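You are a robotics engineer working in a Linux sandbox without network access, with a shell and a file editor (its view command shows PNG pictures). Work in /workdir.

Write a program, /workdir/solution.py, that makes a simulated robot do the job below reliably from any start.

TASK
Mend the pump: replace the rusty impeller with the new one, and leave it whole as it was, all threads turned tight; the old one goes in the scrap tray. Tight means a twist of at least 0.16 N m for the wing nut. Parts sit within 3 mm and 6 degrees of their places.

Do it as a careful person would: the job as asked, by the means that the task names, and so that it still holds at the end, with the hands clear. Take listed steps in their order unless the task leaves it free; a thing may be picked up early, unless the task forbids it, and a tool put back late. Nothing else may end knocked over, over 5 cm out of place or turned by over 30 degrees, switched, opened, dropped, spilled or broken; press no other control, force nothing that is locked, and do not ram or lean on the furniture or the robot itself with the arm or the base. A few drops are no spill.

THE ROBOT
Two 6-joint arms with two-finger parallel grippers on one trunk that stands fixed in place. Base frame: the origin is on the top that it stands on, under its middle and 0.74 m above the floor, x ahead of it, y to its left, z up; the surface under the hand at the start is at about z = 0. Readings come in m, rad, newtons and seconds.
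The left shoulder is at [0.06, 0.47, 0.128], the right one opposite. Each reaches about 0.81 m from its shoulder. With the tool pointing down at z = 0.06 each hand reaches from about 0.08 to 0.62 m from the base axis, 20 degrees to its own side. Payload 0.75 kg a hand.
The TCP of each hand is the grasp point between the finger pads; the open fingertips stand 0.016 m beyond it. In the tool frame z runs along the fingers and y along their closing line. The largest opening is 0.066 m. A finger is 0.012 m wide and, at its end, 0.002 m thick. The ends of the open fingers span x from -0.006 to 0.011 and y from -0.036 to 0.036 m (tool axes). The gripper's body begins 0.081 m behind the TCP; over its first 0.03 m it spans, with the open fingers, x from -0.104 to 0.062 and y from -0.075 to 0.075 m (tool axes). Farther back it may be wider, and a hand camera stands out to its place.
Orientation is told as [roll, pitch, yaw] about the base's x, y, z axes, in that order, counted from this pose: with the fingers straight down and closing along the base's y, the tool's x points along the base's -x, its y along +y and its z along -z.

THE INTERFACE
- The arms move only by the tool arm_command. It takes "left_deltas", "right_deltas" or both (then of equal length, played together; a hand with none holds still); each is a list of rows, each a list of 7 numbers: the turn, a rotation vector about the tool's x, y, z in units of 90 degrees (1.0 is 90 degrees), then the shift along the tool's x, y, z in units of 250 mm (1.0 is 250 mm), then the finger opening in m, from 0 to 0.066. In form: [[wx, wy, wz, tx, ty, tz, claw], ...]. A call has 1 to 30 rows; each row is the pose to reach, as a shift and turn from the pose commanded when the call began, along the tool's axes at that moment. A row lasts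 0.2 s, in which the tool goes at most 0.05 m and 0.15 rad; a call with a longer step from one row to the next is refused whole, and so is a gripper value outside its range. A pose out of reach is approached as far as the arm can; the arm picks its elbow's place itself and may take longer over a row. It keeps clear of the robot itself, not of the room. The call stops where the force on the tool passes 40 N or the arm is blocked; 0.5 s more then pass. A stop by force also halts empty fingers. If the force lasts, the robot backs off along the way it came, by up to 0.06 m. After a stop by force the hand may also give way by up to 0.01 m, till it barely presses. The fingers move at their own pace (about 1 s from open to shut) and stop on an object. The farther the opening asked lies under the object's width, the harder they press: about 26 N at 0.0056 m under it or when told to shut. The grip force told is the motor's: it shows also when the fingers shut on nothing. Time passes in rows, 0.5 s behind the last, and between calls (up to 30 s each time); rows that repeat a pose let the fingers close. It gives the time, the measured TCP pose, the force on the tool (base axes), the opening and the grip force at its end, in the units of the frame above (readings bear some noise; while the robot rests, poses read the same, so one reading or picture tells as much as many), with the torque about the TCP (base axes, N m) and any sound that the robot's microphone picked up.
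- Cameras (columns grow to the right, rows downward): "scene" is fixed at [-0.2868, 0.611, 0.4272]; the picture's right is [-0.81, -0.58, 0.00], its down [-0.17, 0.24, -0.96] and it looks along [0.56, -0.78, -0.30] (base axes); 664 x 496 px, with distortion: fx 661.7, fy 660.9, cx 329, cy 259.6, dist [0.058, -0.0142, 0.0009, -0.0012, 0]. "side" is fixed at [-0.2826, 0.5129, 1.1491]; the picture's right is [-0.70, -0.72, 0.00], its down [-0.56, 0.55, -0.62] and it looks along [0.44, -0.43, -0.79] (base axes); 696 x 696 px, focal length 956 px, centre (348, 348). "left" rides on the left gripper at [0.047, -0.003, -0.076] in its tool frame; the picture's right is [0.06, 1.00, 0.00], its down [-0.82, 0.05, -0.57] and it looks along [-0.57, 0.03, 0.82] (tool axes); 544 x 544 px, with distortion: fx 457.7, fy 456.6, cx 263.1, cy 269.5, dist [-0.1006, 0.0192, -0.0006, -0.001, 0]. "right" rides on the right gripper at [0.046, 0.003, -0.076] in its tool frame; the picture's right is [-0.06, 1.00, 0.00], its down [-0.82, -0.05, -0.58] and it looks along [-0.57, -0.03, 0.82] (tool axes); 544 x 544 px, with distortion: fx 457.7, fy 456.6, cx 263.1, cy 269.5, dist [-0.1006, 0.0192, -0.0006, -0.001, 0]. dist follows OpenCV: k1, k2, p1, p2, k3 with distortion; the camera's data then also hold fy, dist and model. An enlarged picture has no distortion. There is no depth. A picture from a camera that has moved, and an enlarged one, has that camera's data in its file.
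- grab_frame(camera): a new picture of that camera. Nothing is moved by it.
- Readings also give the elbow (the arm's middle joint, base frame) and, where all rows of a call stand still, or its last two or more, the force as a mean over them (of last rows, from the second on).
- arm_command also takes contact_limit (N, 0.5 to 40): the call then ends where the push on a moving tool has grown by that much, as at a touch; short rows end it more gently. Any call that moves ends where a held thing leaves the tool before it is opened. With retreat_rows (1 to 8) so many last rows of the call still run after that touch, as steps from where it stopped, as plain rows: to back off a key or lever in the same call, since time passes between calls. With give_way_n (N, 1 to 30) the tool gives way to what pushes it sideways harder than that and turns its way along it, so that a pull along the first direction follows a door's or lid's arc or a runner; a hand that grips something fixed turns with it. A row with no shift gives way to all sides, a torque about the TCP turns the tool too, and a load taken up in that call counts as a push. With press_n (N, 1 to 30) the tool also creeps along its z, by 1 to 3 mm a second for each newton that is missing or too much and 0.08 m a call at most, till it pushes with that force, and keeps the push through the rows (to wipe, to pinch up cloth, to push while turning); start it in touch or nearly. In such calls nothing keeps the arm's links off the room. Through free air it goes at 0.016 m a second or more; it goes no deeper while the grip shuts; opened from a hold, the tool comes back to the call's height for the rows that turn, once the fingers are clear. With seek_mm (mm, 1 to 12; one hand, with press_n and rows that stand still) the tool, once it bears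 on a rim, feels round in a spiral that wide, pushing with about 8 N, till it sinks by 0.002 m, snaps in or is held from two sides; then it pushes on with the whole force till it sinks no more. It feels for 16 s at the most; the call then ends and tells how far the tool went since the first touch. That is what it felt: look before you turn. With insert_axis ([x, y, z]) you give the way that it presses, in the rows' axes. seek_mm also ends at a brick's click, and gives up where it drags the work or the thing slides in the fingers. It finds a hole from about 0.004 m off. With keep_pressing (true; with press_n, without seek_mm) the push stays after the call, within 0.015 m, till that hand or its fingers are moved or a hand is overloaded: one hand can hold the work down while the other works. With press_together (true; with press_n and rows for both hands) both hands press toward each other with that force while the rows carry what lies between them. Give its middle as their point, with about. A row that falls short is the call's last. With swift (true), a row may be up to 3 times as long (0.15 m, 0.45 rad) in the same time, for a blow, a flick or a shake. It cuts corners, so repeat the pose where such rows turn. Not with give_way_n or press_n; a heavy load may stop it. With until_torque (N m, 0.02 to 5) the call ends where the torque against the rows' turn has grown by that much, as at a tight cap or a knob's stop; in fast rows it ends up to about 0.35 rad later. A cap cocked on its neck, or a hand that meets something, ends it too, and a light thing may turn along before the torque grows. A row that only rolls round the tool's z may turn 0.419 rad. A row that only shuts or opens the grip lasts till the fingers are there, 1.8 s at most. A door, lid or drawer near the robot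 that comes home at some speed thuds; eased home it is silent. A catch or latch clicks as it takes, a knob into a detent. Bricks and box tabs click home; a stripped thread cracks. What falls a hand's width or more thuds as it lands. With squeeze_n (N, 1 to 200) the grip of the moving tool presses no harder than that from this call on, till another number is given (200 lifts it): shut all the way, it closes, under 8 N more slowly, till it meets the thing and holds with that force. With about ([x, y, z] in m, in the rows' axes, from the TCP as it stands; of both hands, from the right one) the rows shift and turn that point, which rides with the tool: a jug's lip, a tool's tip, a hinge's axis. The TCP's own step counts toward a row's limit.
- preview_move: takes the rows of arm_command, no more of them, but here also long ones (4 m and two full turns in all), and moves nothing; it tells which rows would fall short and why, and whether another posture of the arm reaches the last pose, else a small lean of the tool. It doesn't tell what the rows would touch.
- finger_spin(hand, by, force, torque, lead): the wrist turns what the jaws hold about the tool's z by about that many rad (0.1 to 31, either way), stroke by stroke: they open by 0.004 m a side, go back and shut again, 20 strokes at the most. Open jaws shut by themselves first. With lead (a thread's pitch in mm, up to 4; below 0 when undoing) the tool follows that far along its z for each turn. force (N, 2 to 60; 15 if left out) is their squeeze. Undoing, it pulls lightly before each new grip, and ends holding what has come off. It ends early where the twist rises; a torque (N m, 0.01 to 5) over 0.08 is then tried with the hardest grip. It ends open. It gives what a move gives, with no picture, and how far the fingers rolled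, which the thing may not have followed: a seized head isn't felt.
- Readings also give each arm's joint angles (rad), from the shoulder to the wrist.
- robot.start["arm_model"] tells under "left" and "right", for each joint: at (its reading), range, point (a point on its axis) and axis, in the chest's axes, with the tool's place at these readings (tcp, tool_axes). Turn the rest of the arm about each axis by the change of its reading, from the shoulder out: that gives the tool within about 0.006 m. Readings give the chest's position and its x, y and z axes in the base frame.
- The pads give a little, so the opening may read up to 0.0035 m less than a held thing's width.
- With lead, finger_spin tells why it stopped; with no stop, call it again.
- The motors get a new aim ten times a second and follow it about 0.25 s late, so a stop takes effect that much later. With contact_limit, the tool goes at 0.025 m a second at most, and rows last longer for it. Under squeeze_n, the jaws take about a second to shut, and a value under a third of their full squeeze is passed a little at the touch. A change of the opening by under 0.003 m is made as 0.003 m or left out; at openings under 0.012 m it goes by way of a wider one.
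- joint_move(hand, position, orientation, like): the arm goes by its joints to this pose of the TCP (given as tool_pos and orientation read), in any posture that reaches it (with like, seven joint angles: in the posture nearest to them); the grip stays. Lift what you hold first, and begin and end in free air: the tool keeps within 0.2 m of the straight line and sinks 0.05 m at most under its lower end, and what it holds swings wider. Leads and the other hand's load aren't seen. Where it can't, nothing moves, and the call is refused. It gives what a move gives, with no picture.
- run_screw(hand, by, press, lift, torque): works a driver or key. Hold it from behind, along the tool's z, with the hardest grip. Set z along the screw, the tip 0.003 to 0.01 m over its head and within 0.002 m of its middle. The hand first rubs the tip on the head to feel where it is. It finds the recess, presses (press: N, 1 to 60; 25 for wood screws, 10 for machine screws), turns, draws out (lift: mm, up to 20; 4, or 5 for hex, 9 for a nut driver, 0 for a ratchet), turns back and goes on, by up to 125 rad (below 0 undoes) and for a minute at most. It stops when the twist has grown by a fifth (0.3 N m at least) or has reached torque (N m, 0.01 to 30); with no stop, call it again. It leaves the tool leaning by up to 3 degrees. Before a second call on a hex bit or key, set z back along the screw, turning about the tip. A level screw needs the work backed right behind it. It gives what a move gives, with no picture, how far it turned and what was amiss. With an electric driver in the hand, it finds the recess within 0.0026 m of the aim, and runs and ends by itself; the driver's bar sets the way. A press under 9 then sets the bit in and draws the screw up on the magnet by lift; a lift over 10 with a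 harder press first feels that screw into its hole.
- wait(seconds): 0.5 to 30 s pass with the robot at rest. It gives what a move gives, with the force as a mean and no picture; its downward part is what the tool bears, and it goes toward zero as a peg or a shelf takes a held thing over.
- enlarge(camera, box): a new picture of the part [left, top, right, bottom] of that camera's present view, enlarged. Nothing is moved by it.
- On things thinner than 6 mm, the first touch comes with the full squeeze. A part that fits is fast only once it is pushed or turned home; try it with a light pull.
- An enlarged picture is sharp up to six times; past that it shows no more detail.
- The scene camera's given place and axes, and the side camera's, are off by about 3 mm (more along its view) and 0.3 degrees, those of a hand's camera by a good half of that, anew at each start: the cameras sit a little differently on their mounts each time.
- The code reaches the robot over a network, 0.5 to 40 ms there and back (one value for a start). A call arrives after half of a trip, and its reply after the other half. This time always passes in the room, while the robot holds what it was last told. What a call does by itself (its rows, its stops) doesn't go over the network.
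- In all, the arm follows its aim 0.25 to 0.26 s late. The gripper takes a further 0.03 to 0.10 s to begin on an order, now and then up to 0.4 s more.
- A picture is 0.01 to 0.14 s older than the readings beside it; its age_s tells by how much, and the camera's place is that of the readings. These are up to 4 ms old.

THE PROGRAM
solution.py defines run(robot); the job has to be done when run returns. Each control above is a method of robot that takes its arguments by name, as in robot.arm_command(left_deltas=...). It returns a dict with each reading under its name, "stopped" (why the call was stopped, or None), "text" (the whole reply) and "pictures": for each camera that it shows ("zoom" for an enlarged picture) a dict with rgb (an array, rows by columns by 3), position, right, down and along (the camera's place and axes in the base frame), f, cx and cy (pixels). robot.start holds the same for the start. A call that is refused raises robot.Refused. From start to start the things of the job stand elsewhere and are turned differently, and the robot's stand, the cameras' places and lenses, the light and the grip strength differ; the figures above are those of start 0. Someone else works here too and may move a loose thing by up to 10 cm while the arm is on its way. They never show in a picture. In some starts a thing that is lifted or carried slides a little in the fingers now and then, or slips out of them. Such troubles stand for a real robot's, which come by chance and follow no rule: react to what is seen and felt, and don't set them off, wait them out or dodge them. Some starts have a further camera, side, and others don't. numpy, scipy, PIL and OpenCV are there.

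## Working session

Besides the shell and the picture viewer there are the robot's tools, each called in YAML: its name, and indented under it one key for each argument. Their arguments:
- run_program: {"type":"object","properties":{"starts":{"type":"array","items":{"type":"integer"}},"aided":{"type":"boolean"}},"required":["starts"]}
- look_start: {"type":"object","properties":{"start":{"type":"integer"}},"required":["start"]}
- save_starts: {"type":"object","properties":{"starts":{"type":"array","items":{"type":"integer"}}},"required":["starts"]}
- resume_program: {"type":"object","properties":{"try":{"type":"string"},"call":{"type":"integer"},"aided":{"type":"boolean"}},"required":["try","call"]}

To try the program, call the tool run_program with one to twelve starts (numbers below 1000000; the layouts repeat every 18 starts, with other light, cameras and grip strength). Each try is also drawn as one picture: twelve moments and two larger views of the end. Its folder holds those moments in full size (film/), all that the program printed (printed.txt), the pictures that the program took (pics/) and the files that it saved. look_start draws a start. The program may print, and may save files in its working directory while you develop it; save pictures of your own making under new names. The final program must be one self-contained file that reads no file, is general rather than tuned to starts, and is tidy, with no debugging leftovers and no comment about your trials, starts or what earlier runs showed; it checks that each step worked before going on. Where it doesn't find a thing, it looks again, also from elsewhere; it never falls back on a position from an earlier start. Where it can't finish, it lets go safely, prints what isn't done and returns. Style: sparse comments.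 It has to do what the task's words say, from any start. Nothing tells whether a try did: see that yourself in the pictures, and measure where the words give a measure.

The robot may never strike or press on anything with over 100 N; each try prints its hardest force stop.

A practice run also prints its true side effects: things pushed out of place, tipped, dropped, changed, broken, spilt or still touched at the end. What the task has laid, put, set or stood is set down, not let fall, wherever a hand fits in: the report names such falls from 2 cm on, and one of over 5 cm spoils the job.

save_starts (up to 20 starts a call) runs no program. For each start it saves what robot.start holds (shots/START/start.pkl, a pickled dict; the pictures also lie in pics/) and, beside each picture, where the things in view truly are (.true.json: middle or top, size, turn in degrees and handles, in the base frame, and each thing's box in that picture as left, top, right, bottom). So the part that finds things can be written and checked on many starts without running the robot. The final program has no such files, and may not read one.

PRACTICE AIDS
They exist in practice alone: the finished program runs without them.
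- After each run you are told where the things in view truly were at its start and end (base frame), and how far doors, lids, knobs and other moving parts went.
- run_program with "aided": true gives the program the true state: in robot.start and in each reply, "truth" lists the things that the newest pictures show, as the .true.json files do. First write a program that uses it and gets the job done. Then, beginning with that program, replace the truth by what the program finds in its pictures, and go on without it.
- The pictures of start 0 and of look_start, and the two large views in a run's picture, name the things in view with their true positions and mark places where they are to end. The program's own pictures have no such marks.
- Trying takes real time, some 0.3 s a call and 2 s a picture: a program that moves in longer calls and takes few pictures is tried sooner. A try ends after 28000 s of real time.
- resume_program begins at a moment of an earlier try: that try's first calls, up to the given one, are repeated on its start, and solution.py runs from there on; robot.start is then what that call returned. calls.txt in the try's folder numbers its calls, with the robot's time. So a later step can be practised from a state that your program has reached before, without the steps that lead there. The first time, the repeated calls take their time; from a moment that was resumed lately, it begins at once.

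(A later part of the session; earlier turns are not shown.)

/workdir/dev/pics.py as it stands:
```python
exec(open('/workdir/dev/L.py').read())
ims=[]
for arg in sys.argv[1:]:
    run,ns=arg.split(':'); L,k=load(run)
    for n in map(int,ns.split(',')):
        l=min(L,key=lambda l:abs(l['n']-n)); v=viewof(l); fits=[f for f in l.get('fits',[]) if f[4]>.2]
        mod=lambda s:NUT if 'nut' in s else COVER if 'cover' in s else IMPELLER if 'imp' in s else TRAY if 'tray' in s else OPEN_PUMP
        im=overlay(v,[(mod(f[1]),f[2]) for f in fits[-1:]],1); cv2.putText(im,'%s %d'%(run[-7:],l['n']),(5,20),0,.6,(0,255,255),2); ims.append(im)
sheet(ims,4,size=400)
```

```bash
cd /workdir; cat > dev/g.sh <<'E'
#!/bin/bash
# g.sh RUN a b : short story of a recovery
grep -E "${4:-DROP|anyhow.*score|plan|drag|last look|stand up|While|STOP|shut|detour|set down|grip|seat}" /workdir/runs/$1/notes.txt | awk -v a=$2 -v b=$3 '{n=$1; gsub(/[\[\]]/,"",n); if (n+0>0) c=n+0; if (c>=a && c<=b) print}' | sed -E 's/  */ /g; s/(left|right) wing nut ?//g; s/While trying to nut: (the)?/! /; s/\[ /[/g; s/(score [0-9.]+ share [0-9.]+) \[[^]]*\]/\1/; s/score //; s/share //; s/\. / /g; s/\.\]/]/g' | cut -c1-110
E
chmod +x dev/g.sh; echo == 0; dev/g.sh 047_start0 600 922 | head -70; echo == 2; dev/g.sh 047_start2 145 222 | head -24
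```

```text
== 0
[608] last look 0.38 1.00 | true [-0.3 -0.5 0.4 -0 -0 0.2] tilt 0
[613] shut 0.0155
[615] grip 0.42 0.98 | true [-0.8 -0.1 0.9 0.1 0.2 0 ] tilt 1
[616] DROP [-44000 53600 152100]
[623] anyhow 0.33 0.76 | mid [1 1.9 1 ] lean 108 tilt 90 z 8
[633] anyhow 0.31 1.00 | mid [0.9 0.2 -0.9] lean 92 tilt 90 z 8
[641] anyhow 0.28 1.00 | mid [1.4 -0.2 -1.1] lean 91 tilt 90 z 8
[663] anyhow 0.31 1.17 | mid [232.7 85.3 -93.2] lean 92 tilt 0 z 113
[665] anyhow 0.28 0.99 | mid [230.4 106.2 -80.4] lean 94 tilt 0 z 113
[667] anyhow 0.27 1.28 | mid [224.2 98.6 -102.6] lean 63 tilt 0 z 113
[669] anyhow 0.28 1.24 | mid [234.2 87.4 -101.3] lean 62 tilt 0 z 113
[682] anyhow 0.27 1.21 | mid [216.3 8.9 -95.2] lean 120 tilt 0 z 113
[684] anyhow 0.29 1.00 | mid [222.3 -3.2 -96.9] lean 77 tilt 0 z 113
[686] anyhow 0.45 0.64 | mid [222.8 6.1 -81.3] lean 102 tilt 0 z 113
[688] anyhow 0.39 0.99 | mid [224.6 7.4 -83.5] lean 110 tilt 0 z 113
[688] plan 3.3838 right 0.0036 0.0176 [0.5 0.4 -0.7] 20.0000
[693] last look 0.33 1.00 | true [226.5 18.4 -71.2 58.1 -109.2 73.1] tilt 0
[701] shut 0.0000
[702] !  slipped out of the fingers
[707] anyhow 0.36 0.86 | mid [231.1 13.2 -93.1] lean 119 tilt 0 z 113
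[709] anyhow 0.32 1.17 | mid [220 77.5 -93.9] lean 62 tilt 0 z 113
[712] anyhow 0.28 1.23 | mid [238.7 83.6 -96.6] lean 77 tilt 0 z 113
[719] anyhow 0.28 0.66 | mid [236.8 15.2 -92 ] lean 103 tilt 0 z 113
[721] anyhow 0.35 1.16 | mid [227.2 8.9 -86.2] lean 110 tilt 0 z 113
[723] anyhow 0.29 1.00 | mid [222.9 1.1 -86.8] lean 79 tilt 0 z 113
[725] anyhow 0.28 1.12 | mid [218.1 -17.1 -65.9] lean 126 tilt 0 z 113
[738] anyhow 0.28 1.00 | mid [1.6 -0.1 -0.9] lean 92 tilt 90 z 8
[751] anyhow 0.33 1.14 | mid [214.4 -48.5 -97 ] lean 65 tilt 0 z 113
[753] anyhow 0.35 1.00 | mid [216.1 -39.6 -98.7] lean 69 tilt 0 z 113
[755] anyhow 0.28 0.99 | mid [227.2 -45.3 -107.4] lean 86 tilt 0 z 113
[757] anyhow 0.28 1.00 | mid [218.3 -48.8 -98.4] lean 64 tilt 0 z 113
[760] anyhow 0.29 1.15 | mid [227.4 116.3 -86.6] lean 94 tilt 0 z 113
[779] !  was not found
[783] anyhow 0.36 0.86 | mid [230.4 12.5 -91.2] lean 118 tilt 0 z 113
[785] anyhow 0.44 0.72 | mid [221.3 6.7 -78.1] lean 101 tilt 0 z 113
[787] anyhow 0.36 0.86 | mid [222.8 6.2 -79.5] lean 110 tilt 0 z 113
[787] plan 2.8476 right 0.0036 0.0176 [0.6 0.4 -0.7] 20.0000
[792] last look 0.33 1.00 | true [225.1 17.9 -67.4 56.3 -110.1 74.7] tilt 0
[797] shut 0.0000
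[798] !  slipped out of the fingers
[803] anyhow 0.36 1.00 | mid [228.6 11 -88.7] lean 121 tilt 0 z 113
[805] anyhow 0.36 0.83 | mid [221 11 -99.4] lean 122 tilt 0 z 113
[807] anyhow 0.39 0.95 | mid [224.2 7.1 -81.9] lean 107 tilt 0 z 113
[807] plan 3.0206 right 0.0036 0.0176 [0.6 0.3 -0.8] 20.0000
[813] last look 0.33 1.00 | true [226.3 17.8 -69.7 53.1 -107.6 76 ] tilt 0
[818] shut 0.0000
[819] !  slipped out of the fingers
[824] anyhow 0.35 1.15 | mid [231.5 14.1 -93.4] lean 119 tilt 0 z 113
[826] anyhow 0.45 0.88 | mid [220.1 6.9 -76 ] lean 98 tilt 0 z 113
[828] anyhow 0.32 0.99 | mid [234.8 4.9 -79.7] lean 119 tilt 0 z 113
[830] anyhow 0.31 0.94 | mid [234.8 -7.3 -97.6] lean 107 tilt 0 z 113
[834] anyhow 0.28 1.10 | mid [219.6 9 -98 ] lean 127 tilt 0 z 113
[836] anyhow 0.39 0.96 | mid [223.4 6.5 -80.4] lean 108 tilt 0 z 113
[836] plan 2.9016 right 0.0036 0.0176 [0.6 0.4 -0.7] 20.0000
[842] last look 0.33 0.99 | true [225.1 18.1 -67.3 53.7 -109.9 76.4] tilt 0
[850] shut 0.0000
[851] !  slipped out of the fingers
[856] anyhow 0.35 0.86 | mid [230.6 12.8 -90.8] lean 120 tilt 0 z 113
[858] anyhow 0.35 0.98 | mid [223.6 6.6 -80.7] lean 91 tilt 0 z 113
[860] anyhow 0.34 1.00 | mid [222.8 6.3 -79.5] lean 109 tilt 0 z 113
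[860] plan 2.8280 right 0.0036 0.0176 [0.6 0.4 -0.7] 20.0000
[865] last look 0.33 1.00 | true [225.3 18.3 -67.9 55.8 -108.6 74.4] tilt 0
[873] shut 0.0000
[874] !  slipped out of the fingers
[879] anyhow 0.35 1.16 | mid [228.7 11.1 -88.2] lean 120 tilt 0 z 113
[881] anyhow 0.36 1.00 | mid [221 7.1 -77.1] lean 91 tilt 0 z 113
[883] anyhow 0.33 1.16 | mid [245 7.9 -90.1] lean 119 tilt 0 z 113
[885] anyhow 0.28 1.11 | mid [227.6 12.6 -103.7] lean 83 tilt 0 z 113
[889] anyhow 0.27 0.67 | mid [235.5 15.3 -90.7] lean 103 tilt 0 z 113
[891] anyhow 0.37 0.86 | mid [226.3 8.5 -84.4] lean 111 tilt 0 z 113
== 2
[154] last look 0.42 1.00 | true [-0.4 1.1 -0.2 0 -0 -0.2] tilt 0
[158] shut 0.0156
[160] grip 0.50 0.98 | true [-0.6 0.6 -0.2 -0.4 0.3 -0.2] tilt 0
[161] DROP [-37100 -54000 153300]
[168] anyhow 0.35 1.00 | mid [46.9 -56.3 28.8] lean 54 tilt 0 z 113
[176] anyhow 0.37 1.00 | mid [0.2 -0.2 -0.3] lean 85 tilt 85 z 9
[178] anyhow 0.37 1.03 | mid [-0.2 -0.6 0.8] lean 85 tilt 85 z 9
[178] !  lies where no hand gets at it
[182] anyhow 0.31 1.00 | mid [0.6 -0.8 0.7] lean 85 tilt 85 z 9
[184] anyhow 0.36 1.00 | mid [0.1 -0.3 -0.2] lean 85 tilt 85 z 9
[184] !  lies where no hand gets at it
[188] anyhow 0.37 1.00 | mid [-0.1 -0.6 1.8] lean 85 tilt 85 z 9
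[190] anyhow 0.31 0.99 | mid [0.7 -0.8 0.4] lean 86 tilt 85 z 9
[190] !  lies where no hand gets at it
[194] anyhow 0.36 1.00 | mid [0.2 -0.4 -0.7] lean 85 tilt 85 z 9
[196] anyhow 0.38 1.00 | mid [-0.2 -0.8 0 ] lean 85 tilt 85 z 9
[196] !  lies where no hand gets at it
[200] anyhow 0.31 1.00 | mid [0.3 -1.2 1.1] lean 85 tilt 85 z 9
[202] anyhow 0.35 1.00 | mid [0.1 -0.5 0.1] lean 85 tilt 85 z 9
[202] !  lies where no hand gets at it
[206] anyhow 0.37 1.03 | mid [-0.2 -0.9 1.7] lean 85 tilt 85 z 9
[208] anyhow 0.31 1.00 | mid [0.4 -1.2 1.3] lean 85 tilt 85 z 9
[208] !  lies where no hand gets at it
[212] anyhow 0.36 1.00 | mid [0 -0.5 -0.2] lean 85 tilt 85 z 9
```

```bash
cd /workdir && python3 dev/pics.py 047_start0:623,625,633,635 047_start2:178 047_start4:780,790,800; echo == 4; dev/g.sh 047_start4 758 1000 | head -24; echo == 6; dev/g.sh 047_start6 399 500 | head -40;  echo == 12; dev/g.sh 047_start12 352 420 | head -24
```

```text
== 4
[764] last look 0.45 1.00 | true [0.4 -0.4 -0.1 0 0 -0.2] tilt 0
[768] shut 0.0155
[770] grip 0.52 0.98 | true [-0.4 0.2 -0 0 -0.3 -0.3] tilt 0
[771] DROP [-153700 -17800 117200]
[780] anyhow 0.39 0.64 | mid [62.9 -31.1 15.2] lean 94 tilt 0 z 113
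[786] anyhow 0.40 1.03 | mid [-0.1 1 -0.4] lean 90 tilt 90 z 8
[793] anyhow 0.33 1.05 | mid [190 27.6 -94 ] lean 62 tilt 0 z 113
[795] anyhow 0.30 1.18 | mid [186.7 36.9 -105.5] lean 111 tilt 0 z 113
[797] anyhow 0.31 1.19 | mid [189.9 30.3 -89.7] lean 65 tilt 0 z 113
[799] anyhow 0.29 1.05 | mid [192.9 26 -99.5] lean 64 tilt 0 z 113
[799] !  lies where no hand gets at it
[803] anyhow 0.28 1.22 | mid [183.7 20.9 -103.5] lean 115 tilt 0 z 113
[805] anyhow 0.33 1.00 | mid [194 23.3 -90.8] lean 60 tilt 0 z 113
[807] anyhow 0.28 1.00 | mid [188.3 35 -92.4] lean 122 tilt 0 z 113
[835] anyhow 0.29 1.00 | mid [214.6 246.3 -102.5] lean 95 tilt 0 z 113
[845] anyhow 0.27 1.00 | mid [205.8 227.5 -89 ] lean 92 tilt 0 z 113
[855] anyhow 0.30 1.00 | mid [202.3 174.6 -96.8] lean 66 tilt 0 z 113
[857] anyhow 0.29 1.02 | mid [212.5 186.6 -90.7] lean 90 tilt 0 z 113
[859] anyhow 0.33 1.11 | mid [203.8 182.8 -93.4] lean 74 tilt 0 z 113
[861] anyhow 0.32 1.03 | mid [215.7 179.9 -85.6] lean 64 tilt 0 z 113
[872] !  was not found
[877] anyhow 0.33 1.00 | mid [209.6 179.9 -74 ] lean 76 tilt 0 z 113
[879] anyhow 0.31 1.05 | mid [223.6 175.9 -80.9] lean 122 tilt 0 z 113
[881] anyhow 0.27 1.13 | mid [212.9 172.1 -95.8] lean 83 tilt 0 z 113
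== 6
[407] last look 0.36 1.00 | true [-4 1 0.3 0 0 0 ] tilt 0
[411] shut 0.0156
[413] grip 0.48 0.98 | true [-3.5 1.4 0.1 0.3 -0.1 -0.1] tilt 0
[414] DROP [-1200 -65100 142200]
[427] anyhow 0.32 0.96 | mid [-1.8 -1.5 -3.1] lean 89 tilt 90 z 8
[429] anyhow 0.36 0.99 | mid [-3.6 -1 0.1] lean 90 tilt 90 z 8
[429] plan 3.4546 right 0.0385 0.0525 [0 -0 -1] 35.0001
[434] last look 0.31 1.00 | mid [-2.5 -1.3 -0.7] lean 89 tilt 90 z 8
[449] shut 0.0362
[451] [451] STOP stopped in row 14 (right hand): the held thing left the tool; the comm
[452] !  slipped out of the fingers
[457] anyhow 0.35 1.02 | mid [-4.6 -0.5 -0.1] lean 89 tilt 90 z 8
[459] anyhow 0.34 1.00 | mid [-2.6 0.5 -0.4] lean 90 tilt 90 z 8
[459] plan 3.8641 right 0.0385 0.0525 [-0 0 -1] 34.9999
[464] last look 0.31 1.00 | mid [-2.7 -0.6 -1.3] lean 90 tilt 90 z 8
[475] shut 0.0364
[476] ! no room to stand the up
[478] ! no room to stand the up
[480] ! no room to stand the up
[482] ! no room to stand the up
[484] ! no room to stand the up
[486] ! no room to stand the up
[488] ! no room to stand the up
[491] grip 0.35 0.97 | true [-4.9 1.4 -1.4 0.9 -0.5 -3.8] tilt 2
[492] STOP stopped in row 6 (right hand): the force on the tool passed its limit 
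== 12
[358] last look 0.38 1.00 | true [1 0.4 0.5 -0 -0 0 ] tilt 0
[366] shut 0.0154
[368] grip 0.48 0.96 | true [1 0.8 -0.1 -0.2 -0.2 -0.2] tilt 0
[369] DROP [-1500 -65500 154200]
[376] anyhow 0.33 1.15 | mid [55.2 -49.2 37.4] lean 45 tilt 0 z 113
[384] anyhow 0.39 1.00 | mid [1.3 1 0 ] lean 120 tilt 120 z 7
[386] anyhow 0.38 1.00 | mid [1 0.6 1.4] lean 120 tilt 120 z 7
[386] plan 3.6542 right 0.0385 0.0525 [-0 -0 -1] 64.9999
[391] last look 0.36 1.00 | mid [1.1 0.7 1.2] lean 121 tilt 120 z 7
[401] shut 0.0374
[402] ! no room to stand the up
[404] ! no room to stand the up
[406] ! no room to stand the up
[408] ! no room to stand the up
[410] ! no room to stand the up
[412] ! no room to stand the up
[414] ! no room to stand the up
[416] ! no room to stand the up
[419] STOP stopped in row 10 (right hand): the force on the tool passed its limit
 self.travel(arm, lift(pose @ inv(part.grip), rise))
```

View /workdir/v/a.png

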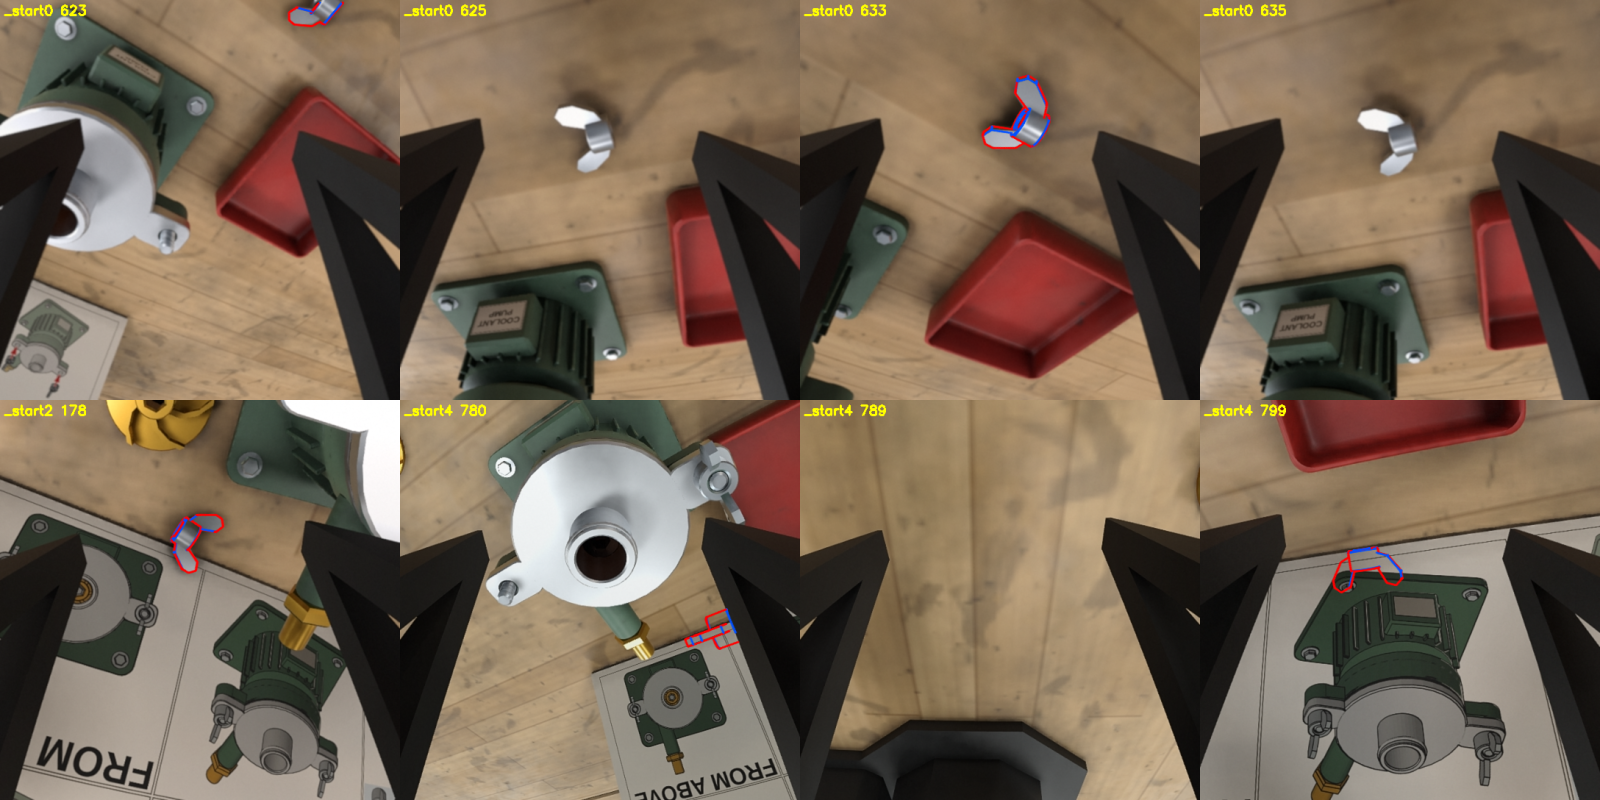

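```bash
cd /workdir && wc -l src/*.py && cat src/a_head.py src/f_bench.py
```

```text
   92 src/a_head.py
   66 src/b_mesh.py
   88 src/c_parts.py
  247 src/d_vision.py
  231 src/e_arm.py
  287 src/f_bench.py
  378 src/g_hand.py
  375 src/h_job.py
   13 src/i_run.py
 1777 total
"""Replace a pump's impeller.

Every part has a small mesh model whose edges are fitted to the pictures. The same fits calibrate
the arms, whose readings are some millimetres and degrees off, and show how a part sits in the fingers.
"""
import contextlib
import itertools

import cv2
import numpy as np
from scipy.spatial.transform import Rotation

MM = 1e-3
DEG = np.pi / 180
DOWN = np.diag([-1.0, 1.0, -1.0])


class Trouble(Exception):
    """A step went wrong."""


class Unreachable(Trouble):
    """The hand can't get to a pose."""


# ---------------------------------------------------------------- poses

def rot(vector):
    return cv2.Rodrigues(np.asarray(vector, float))[0]


def rotvec(R):
    return Rotation.from_matrix(R[:3, :3]).as_rotvec()


def frame(p=(0, 0, 0), R=np.eye(3)):
    M = np.eye(4)
    M[:3, :3], M[:3, 3] = R, p
    return M


def upright(p, yaw=0.0):
    return frame(p, rot([0, 0, yaw]))


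def pointing_down(p, yaw=0.0):
    return frame(p, rot([0, 0, yaw]) @ DOWN)


def inv(M):
    return frame(-M[:3, :3].T @ M[:3, 3], M[:3, :3].T)


def carry(M, points):
    return np.asarray(points) @ M[:3, :3].T + M[:3, 3]


def nudge(M, d):
    """M shifted by d[:3] and turned by d[3:] about its own origin, in the parent's axes."""
    return frame(M[:3, 3] + d[:3], rot(d[3:]) @ M[:3, :3])


def lift(M, height):
    return nudge(M, np.array([0, 0, height, 0, 0, 0]))


def gap(A, B):
    """The nudge that takes B to A."""
    return np.r_[A[:3, 3] - B[:3, 3], rotvec(A[:3, :3] @ B[:3, :3].T)]


def heading(M):
    """Turn about the vertical, of an upright part or of a hand that points down."""
    return np.arctan2(-M[0, 1], M[1, 1])


def lean(M):
    return np.arccos(np.clip(M[2, 2], -1, 1))


def wrap(angle, period=2 * np.pi):
    return (angle + period / 2) % period - period / 2


def unit(v):
    return v / np.maximum(np.linalg.norm(v, axis=-1, keepdims=True), 1e-12)


def swing(a, b):
    """The shortest turn that takes the unit vector a to b."""
    axis = np.cross(a, b)
    return rot(unit(axis) * np.arctan2(np.linalg.norm(axis), np.dot(a, b)))


# ---------------------------------------------------------------- the bench

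def board(across, heights):
    """Points on the leaning leaflet; the origin is the middle of its foot."""
    return np.array([(0.57 * z, y, z) for y in across for z in heights])


def finger_points(opening):
    """Points on the outside of the fingers, in the tool's axes."""
    layers = ((0, .009, .002, .016), (-.007, .011, .01, 0), (-.017, .017, .023, -.028))
    return np.array([(x, side * (opening / 2 + y), z) for side in (1, -1) for *across, y, z in layers for x in across])


GRIPPER = np.array([(x, y, -.068) for x in (-.03, .03) for y in np.linspace(-.075, .075, 7)]
                   + [(x, y, z) for x, z in ((.065, -.066), (-.06, -.088), (-.09, -.088), (-.12, -.088)) for y in (-.035, 0, .035)]
                   + [(x, y, z) for x in (-.035, .035) for y in (-.035, .035) for z in (-.14, -.21)])


def hand_points(opening):
    return np.vstack([finger_points(opening), GRIPPER])


class Part:
    """A loose thing: how it looks, how it is gripped, and where it was last seen."""

    def __init__(self, name, model, colour, height, width=0.0, opening=0.036):
        self.name, self.model, self.colour = name, model, colour
        self.height, self.width, self.opening = height, width, opening
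        self.seat = self.pose = self.arm = self.grip = None
        self.seated = self.fallen = self.dropped = self.awry = False
        self.pinched = []
        self.turns = self.thread = 0.0
        spans = np.linalg.norm(model.points[:, :2], axis=1)
        self.radius, self.top = spans.max(), model.points[:, 2].max()
        base = np.linalg.norm(model.vertices[model.vertices[:, 2] == 0], axis=1).max()
        self.steady = 0.8 * np.arctan(base / (0.37 * self.top))  # from a smaller lean it rights itself
        self.body = model.points[np.linspace(0, len(spans) - 1, 50).astype(int)] * [0.8, 0.8, 1]
        self.around = lathe([(1.2 * self.radius + 0.012, self.top / 2)], n=20)[0]

    @property
    def askew(self):
        """Whether it lies otherwise than upright on the table."""
        return lean(self.pose) > 4 * DEG or self.pose[2, 3] > 0.012

    @property
    def foot(self):
        """The point under its middle, level with its lowest one."""
        return np.r_[carry(self.pose, self.model.middle)[:2], carry(self.pose, self.model.vertices)[:, 2].min()]

    def bounds(self):
        """Upright cylinders round the part: x, y, radius, bottom, top."""
        if self.model is TRAY:
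            rim = carry(self.pose, TRAY.points[TRAY.points[:, 2] > 0.026][::2])
            return [(*self.pose[:2, 3], 0.045, 0, 0.004)] + [(x, y, 0.002, 0, z) for x, y, z in rim]
        points = carry(self.pose, self.model.vertices)
        middle = self.foot[:2]
        radius = np.linalg.norm(points[:, :2] - middle, axis=1).max()
        plate = [(*middle, 0.045, 0, 0.102)] * (self.seated and self.model is COVER)
        return [(*middle, min(radius, 0.02) if self.seated else radius, points[:, 2].min(), points[:, 2].max())] + plate


class Bench:
    """What stands where, and moves that keep clear of it."""

    def __init__(self, robot):
        self.link = Link(robot)
        self.arms = [Arm(self.link, side) for side in ("left", "right")]
        self.parts, self.shunned = [], []
        self.pump = self.leaflet = self.working = None

    def fixed_views(self):
        return [View(self.link.picture(name)) for name in ("scene", "side") if name in self.link.start["pictures"]]

    def open_table(self):
        """Places that are neither under the leaflet nor behind it."""
        if self.leaflet is None:
            return TABLE
        x, y, _ = carry(inv(self.leaflet), TABLE).T
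        return TABLE[(x < -0.01) | (np.abs(y) > 0.22 + 0.5 * x)]

    def standing(self, but=None):
        """The parts whose places are known."""
        return [p for p in self.parts if p is not but and p.pose is not None and p.arm is None and not p.fallen]

    def obstacles(self, but=None):
        """Upright cylinders: x, y, radius, bottom, top."""
        rows = [(0, 0, .06, 0, .12), (0, 0, .03, 0, 1)]
        for side in (1, -1):
            rows += [(.06, .47 * side, .11, 0, .13), (.3, 10.58 * side, 10, 0, .3)]
        if self.pump is not None:
            shape = np.array([(0, 0, .045, 0, .094), (0, STUD, .012, .08, .114), (0, -STUD, .012, .08, .114), (-.04, 0, .026, 0, .05)]
                             + [(x, -.022, .013, .071, .097) for x in (.05, .07, .088)]
                             + [(x, y, .035, 0, .009) for x in (-.028, .028) for y in (-.034, .034)])
            rows += np.c_[carry(self.pump, shape[:, :3] * [1, 1, 0])[:, :2], shape[:, 2:]].tolist()
        if self.leaflet is not None:
            face = carry(self.leaflet, board(np.linspace(-.21, .21, 13), np.arange(.04, .28, .045)))
            rows += [(x, y, .025, 0, z) for x, y, z in face]
        if any(p.fallen for p in self.parts):
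            rows.append((*self.pump[:2, 3], .06, .08, .135))
        return np.array(rows + [row for p in self.standing(but) for row in p.bounds()])

    def clearance(self, points, but=None, under=False):
        """Distance of each point from the nearest obstacle. The room under an overhang counts only if asked for."""
        things, z = self.obstacles(but), points[..., None, 2]
        aside = np.linalg.norm(points[..., None, :2] - things[:, :2], axis=-1) - things[:, 2]
        return np.maximum(np.maximum(aside, z - things[:, 4]), things[:, 3] - z if under else -1).min(-1)

    def room(self, part, M, opening, width):
        """Clearance of the fingers while they close on a part, and of the gripper's body."""
        fingers = np.array([finger_points(w) for w in np.linspace(opening, width, 4)])
        return self.clearance(carry(M, fingers), part).min(0), self.clearance(carry(M, GRIPPER), part)

    @staticmethod
    def reaches(arm, point, heights=(0.0, 0.045)):
        return all(arm.posture(pointing_down(point + [0, 0, h], arm.middle)) is not None for h in heights)

    @staticmethod
    def stretch(arm, M):
        return np.linalg.norm(arm.points[0, :2] - M[:2, 3])

    def nearest(self, point):
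        return self.arms[int(point[1] < 0)]

    def best_yaw(self, arm, point, opening, but=None, base=0.0, period=15 * DEG):
        """Of the headings base + k * period, one that leaves the hand room and the wrist at ease."""
        yaws = np.array([base + k * period for k in range(-int(7 / period), int(7 / period) + 1)])
        yaws = yaws[np.abs(yaws - arm.middle) < 136 * DEG]
        room = [self.clearance(carry(pointing_down(point, yaw), hand_points(opening)), but) for yaw in yaws]
        return yaws[np.argmin(np.exp(-np.array(room) / 0.008).sum(1) + 0.1 * np.abs(yaws + arm.sign * 0.3))]

    def within_reach(self, arm, M):
        """The pose, drawn toward the shoulder as far as needed."""
        for _ in range(40):
            if arm.posture(M) is not None:
                break
            M = nudge(M, np.r_[0.01 * unit(arm.points[0, :2] - M[:2, 3]), 0, 0, 0, 0])
        return M

    @staticmethod
    def shape(arm):
        """Outer points of the hand and of what it holds."""
        points = hand_points(arm.read("width"))
        if arm.held:
            part = arm.held
            rings = lathe([(part.radius, 0), (0.5 * part.radius, 0), (0.3 * part.radius, part.top)], n=10)
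            points = np.vstack([points, carry(part.grip, rings.reshape(-1, 3))])
        return points

    def line(self, arm, ends):
        """Poses on the lowest straight way between two poses that is clear, and the room that it leaves to spare."""
        shape, yaws = self.shape(arm), [arm.yaw(end) for end in ends]
        tilts = [gap(end, pointing_down(end[:3, 3], yaw)) for end, yaw in zip(ends, yaws)]
        given = min(self.clearance(carry(end, shape)).min() for end in ends)
        for height in np.arange(0.05 - min((shape @ end[2, :3]).min() for end in ends), 0.21, 0.012):
            first, last = (self.within_reach(arm, lift(end, max(height - end[2, 3], 0))) for end in ends)
            way = [nudge(pointing_down(first[:3, 3] * (1 - k) + last[:3, 3] * k, np.interp(k, (0, 1), yaws)),
                         tilts[0] * (1 - k) + tilts[1] * k) for k in np.linspace(0, 1, 25)]
            room = self.clearance(np.array([carry(W, shape) for W in way])).min()
            if room > np.clip(given - 0.001, 0.008, 0.018):
                break
        return [first, way[12], last, ends[1]], room - np.clip(given - 0.002, -0.015, 0)

    def travel(self, arm, M):
        """Go to a pose in free air, round the leaflet if need be, with the other arm out of the way."""
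        if self.working not in (None, arm):
            self.park(self.working)
        self.working = arm
        way, spare = self.line(arm, (arm.pose, M))
        corners = [pointing_down((0.17, y, 0.2), arm.yaw(M)) for y in np.arange(-0.2, 0.31, 0.1) * arm.sign]
        for corner in sorted(corners, key=lambda C: sum(np.linalg.norm(gap(C, end)[:2]) for end in (way[0], M))):
            if spare < 0 and arm.posture(corner) is not None:
                note("detour", spare, corner[:3, 3])
                (there, one), (onward, other) = self.line(arm, (arm.pose, corner)), self.line(arm, (corner, M))
                way, spare = there + onward, min(one, other)
        if spare < 0:
            raise Unreachable(f"the {arm.side} hand has no clear way")
        if not arm.move(*way):
            raise Trouble(f"the {arm.side} arm was stopped on its way")
        note("arrived", gap(M, arm.pose)) if np.linalg.norm(gap(M, arm.pose)[:3]) > 0.011 else None
        if np.linalg.norm(gap(M, arm.pose)[:3]) > 0.025:
            arm.jump(arm.pose)
            raise Unreachable(f"the {arm.side} arm fell short")

    def park(self, arm):
        self.working = None
        self.travel(arm, pointing_down((0.22, 0.38 * arm.sign, 0.2)))
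        self.working = None

    def look(self, arm, but=None):
        view = arm.look()
        view.blockers += [(OPEN_PUMP, self.pump), (TRUNK, np.eye(4))]
        view.blockers += [(p.model, p.pose) for p in self.standing(but) if p.model is not TRAY]
        return view

    def watch(self, arm, point, height, yaw, but=None):
        """A picture of a point, from a hand at this height and heading, or as near to them as there is room and sight."""
        if arm.held is None and arm.opening < 0.06:
            arm.grip(0.066)
        stands = []
        for z, turn in itertools.product(np.arange(height, 0.3, 0.01), yaw + np.arange(-6, 7) * 0.5):
            M = pointing_down(point * [1, 1, 0] - 0.4 * (z - point[2]) * rot([0, 0, turn])[:, 0] + [0, 0, z], turn)
            if abs(turn - arm.middle) < 140 * DEG and self.stretch(arm, M) > 0.18:
                sight = np.linspace(point, (M @ arm.mount)[:3, 3], 12)[1:]
                hidden = point[2] < 0.06 and self.clearance(sight[sight[:, 2] < 0.1], but, under=True).min(initial=1) < 0
                stands.append((z + 0.07 * abs(turn - yaw) + 0.15 * hidden, M))
        for _, M in sorted(stands, key=lambda stand: stand[0]):
            M = self.within_reach(arm, M)
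            if self.clearance(carry(M, self.shape(arm))).min() > 0.012:
                with contextlib.suppress(Unreachable):
                    self.travel(arm, M)
                break
        return self.look(arm, but)

    def free_spots(self, part, arms, near, space):
        """Places on the table that these arms reach, away from everything and not far from near; the best first."""
        places = self.open_table()[::5]
        places = places[(places[:, 0] > 0.08) & (np.abs(places[:, 1]) < 0.45)]
        room = self.clearance(places, part) - part.radius
        away = np.linalg.norm(places[:, :2] - near[:2, 3], axis=1)
        reach = np.array([np.linalg.norm(places[:, :2] - arm.points[0, :2], axis=1) for arm in arms])
        worth = np.minimum(room - max(space - part.radius, 0.035), 0) - 0.2 * away - 0.3 * np.maximum(reach.max(0) - 0.48, 0)
        for spot in self.shunned:
            worth -= 0.1 * (np.linalg.norm(places - spot, axis=1) < part.radius + 0.035)
        allowed = (room > 0.012) & (reach.max(0) < 0.575) & (reach.min(0) > 0.2)
        if not allowed.any():
            raise Trouble(f"no free place for the {part.name}")
        while allowed.any():
            best = places[allowed][np.argmax(worth[allowed])]
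            allowed &= np.linalg.norm(places - best, axis=1) > 0.05
            yield best

    def find_leaflet(self, views):
        across = np.linspace(-.2, .2, 11)
        face, front = board(across, (.008, .02, .06, .14, .24)), np.array([(x, y, 0) for y in across for x in (-.01, -.025)])
        found = [(score, upright(place, yaw)) for yaw in np.arange(-.5, .51, .1)
                 for score, place in likely_places(views, "grey", turned(face, yaw), turned(front, yaw), TABLE[::3], 1, 2)]
        self.leaflet = max(found, key=lambda f: f[0])[1] if found else None

    def find_pump(self, views):
        body = np.vstack(lathe([(.055, .006), (.03, .03), (.03, .05), (.03, .075)], n=10))
        for turn in (0.5, np.pi):
            for view in views:
                for _, place in likely_places([view], "green", body, lathe([(.11, 0)], n=20)[0], count=2):
                    fit = locate(view, CLOSED_PUMP, upright(place + [0, 0, MIDDLE]), (.06, .06, 0), [.1, .1, .003, .005, .005, 1], turn)
                    if fit.score > 0.27 and fit.share > 0.7:
                        return upright((*fit.pose[:2, 3], MIDDLE), heading(fit.pose))
        return None

    def survey(self):
        """Find the leaflet and the pump; gives the pictures that were used."""
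        pictures = self.link.start["pictures"]
        views = [View(pictures[name]) for name in ("side", "scene", "left", "right") if name in pictures]
        self.find_leaflet(views)
        self.pump = self.find_pump(views)
        for arm in self.arms:
            arm.jump(pointing_down((0.22, 0.38 * arm.sign, 0.22)))
        for arm, y in zip(self.arms * 2, (0.1, -0.1, 0.2, -0.2)):
            if self.pump is None:
                self.travel(arm, self.within_reach(arm, pointing_down((0.15, y, 0.25), -2 * y)))
                self.pump = self.find_pump([arm.look()] + self.fixed_views())
        if self.pump is None:
            raise Trouble("the pump was not found")
        return views

    def calibrate(self, arm):
        """Look at the pump from several sides, till the arm's model and the pictures agree."""
        arm.grip(0)
        arm.grip(0.04)
        arm.find_fingers()
        arm.grip(0.066)
        arm.errors, arm.sightings = np.zeros(24), []
        stations = [(-.03, .05, .22, 0), (-.03, .06, .2, -.9), (0, .03, .18, .6), (-.01, .04, .17, 0), (-.03, .06, .165, -1.4),
                    (-.05, .02, .19, -.4), (0, .07, .17, -1.1), (-.04, 0, .175, .3)]
        for x, y, z, yaw in stations:
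            self.travel(arm, self.within_reach(arm, pointing_down(self.pump[:3, 3] + [x, y * arm.sign, z - MIDDLE], yaw * arm.sign)))
            view, rough = arm.look(), len(arm.sightings) < 2
            spread = [.02] * 3 + [.1] * 3
            fit = locate(view, CLOSED_PUMP, self.pump, (.024, .024, .012) if rough else (.006, .006, .004), spread, 0.1 if rough else 0.03)
            fit = Fit(view, CLOSED_PUMP, fit.pose, self.pump, spread, (9, 6, 4, 3, 2, 1.5))
            note("calibrate", arm.side, fit, self.pump)
            if fit.score > 0.27:
                arm.learn(view, fit, self.pump)
                if len(arm.sightings) >= 5 and np.linalg.norm(gap(fit.pose, self.pump)[:3]) < 2 * MM:
                    return
        raise Trouble(f"the {arm.side} hand's camera does not make out the pump")
```

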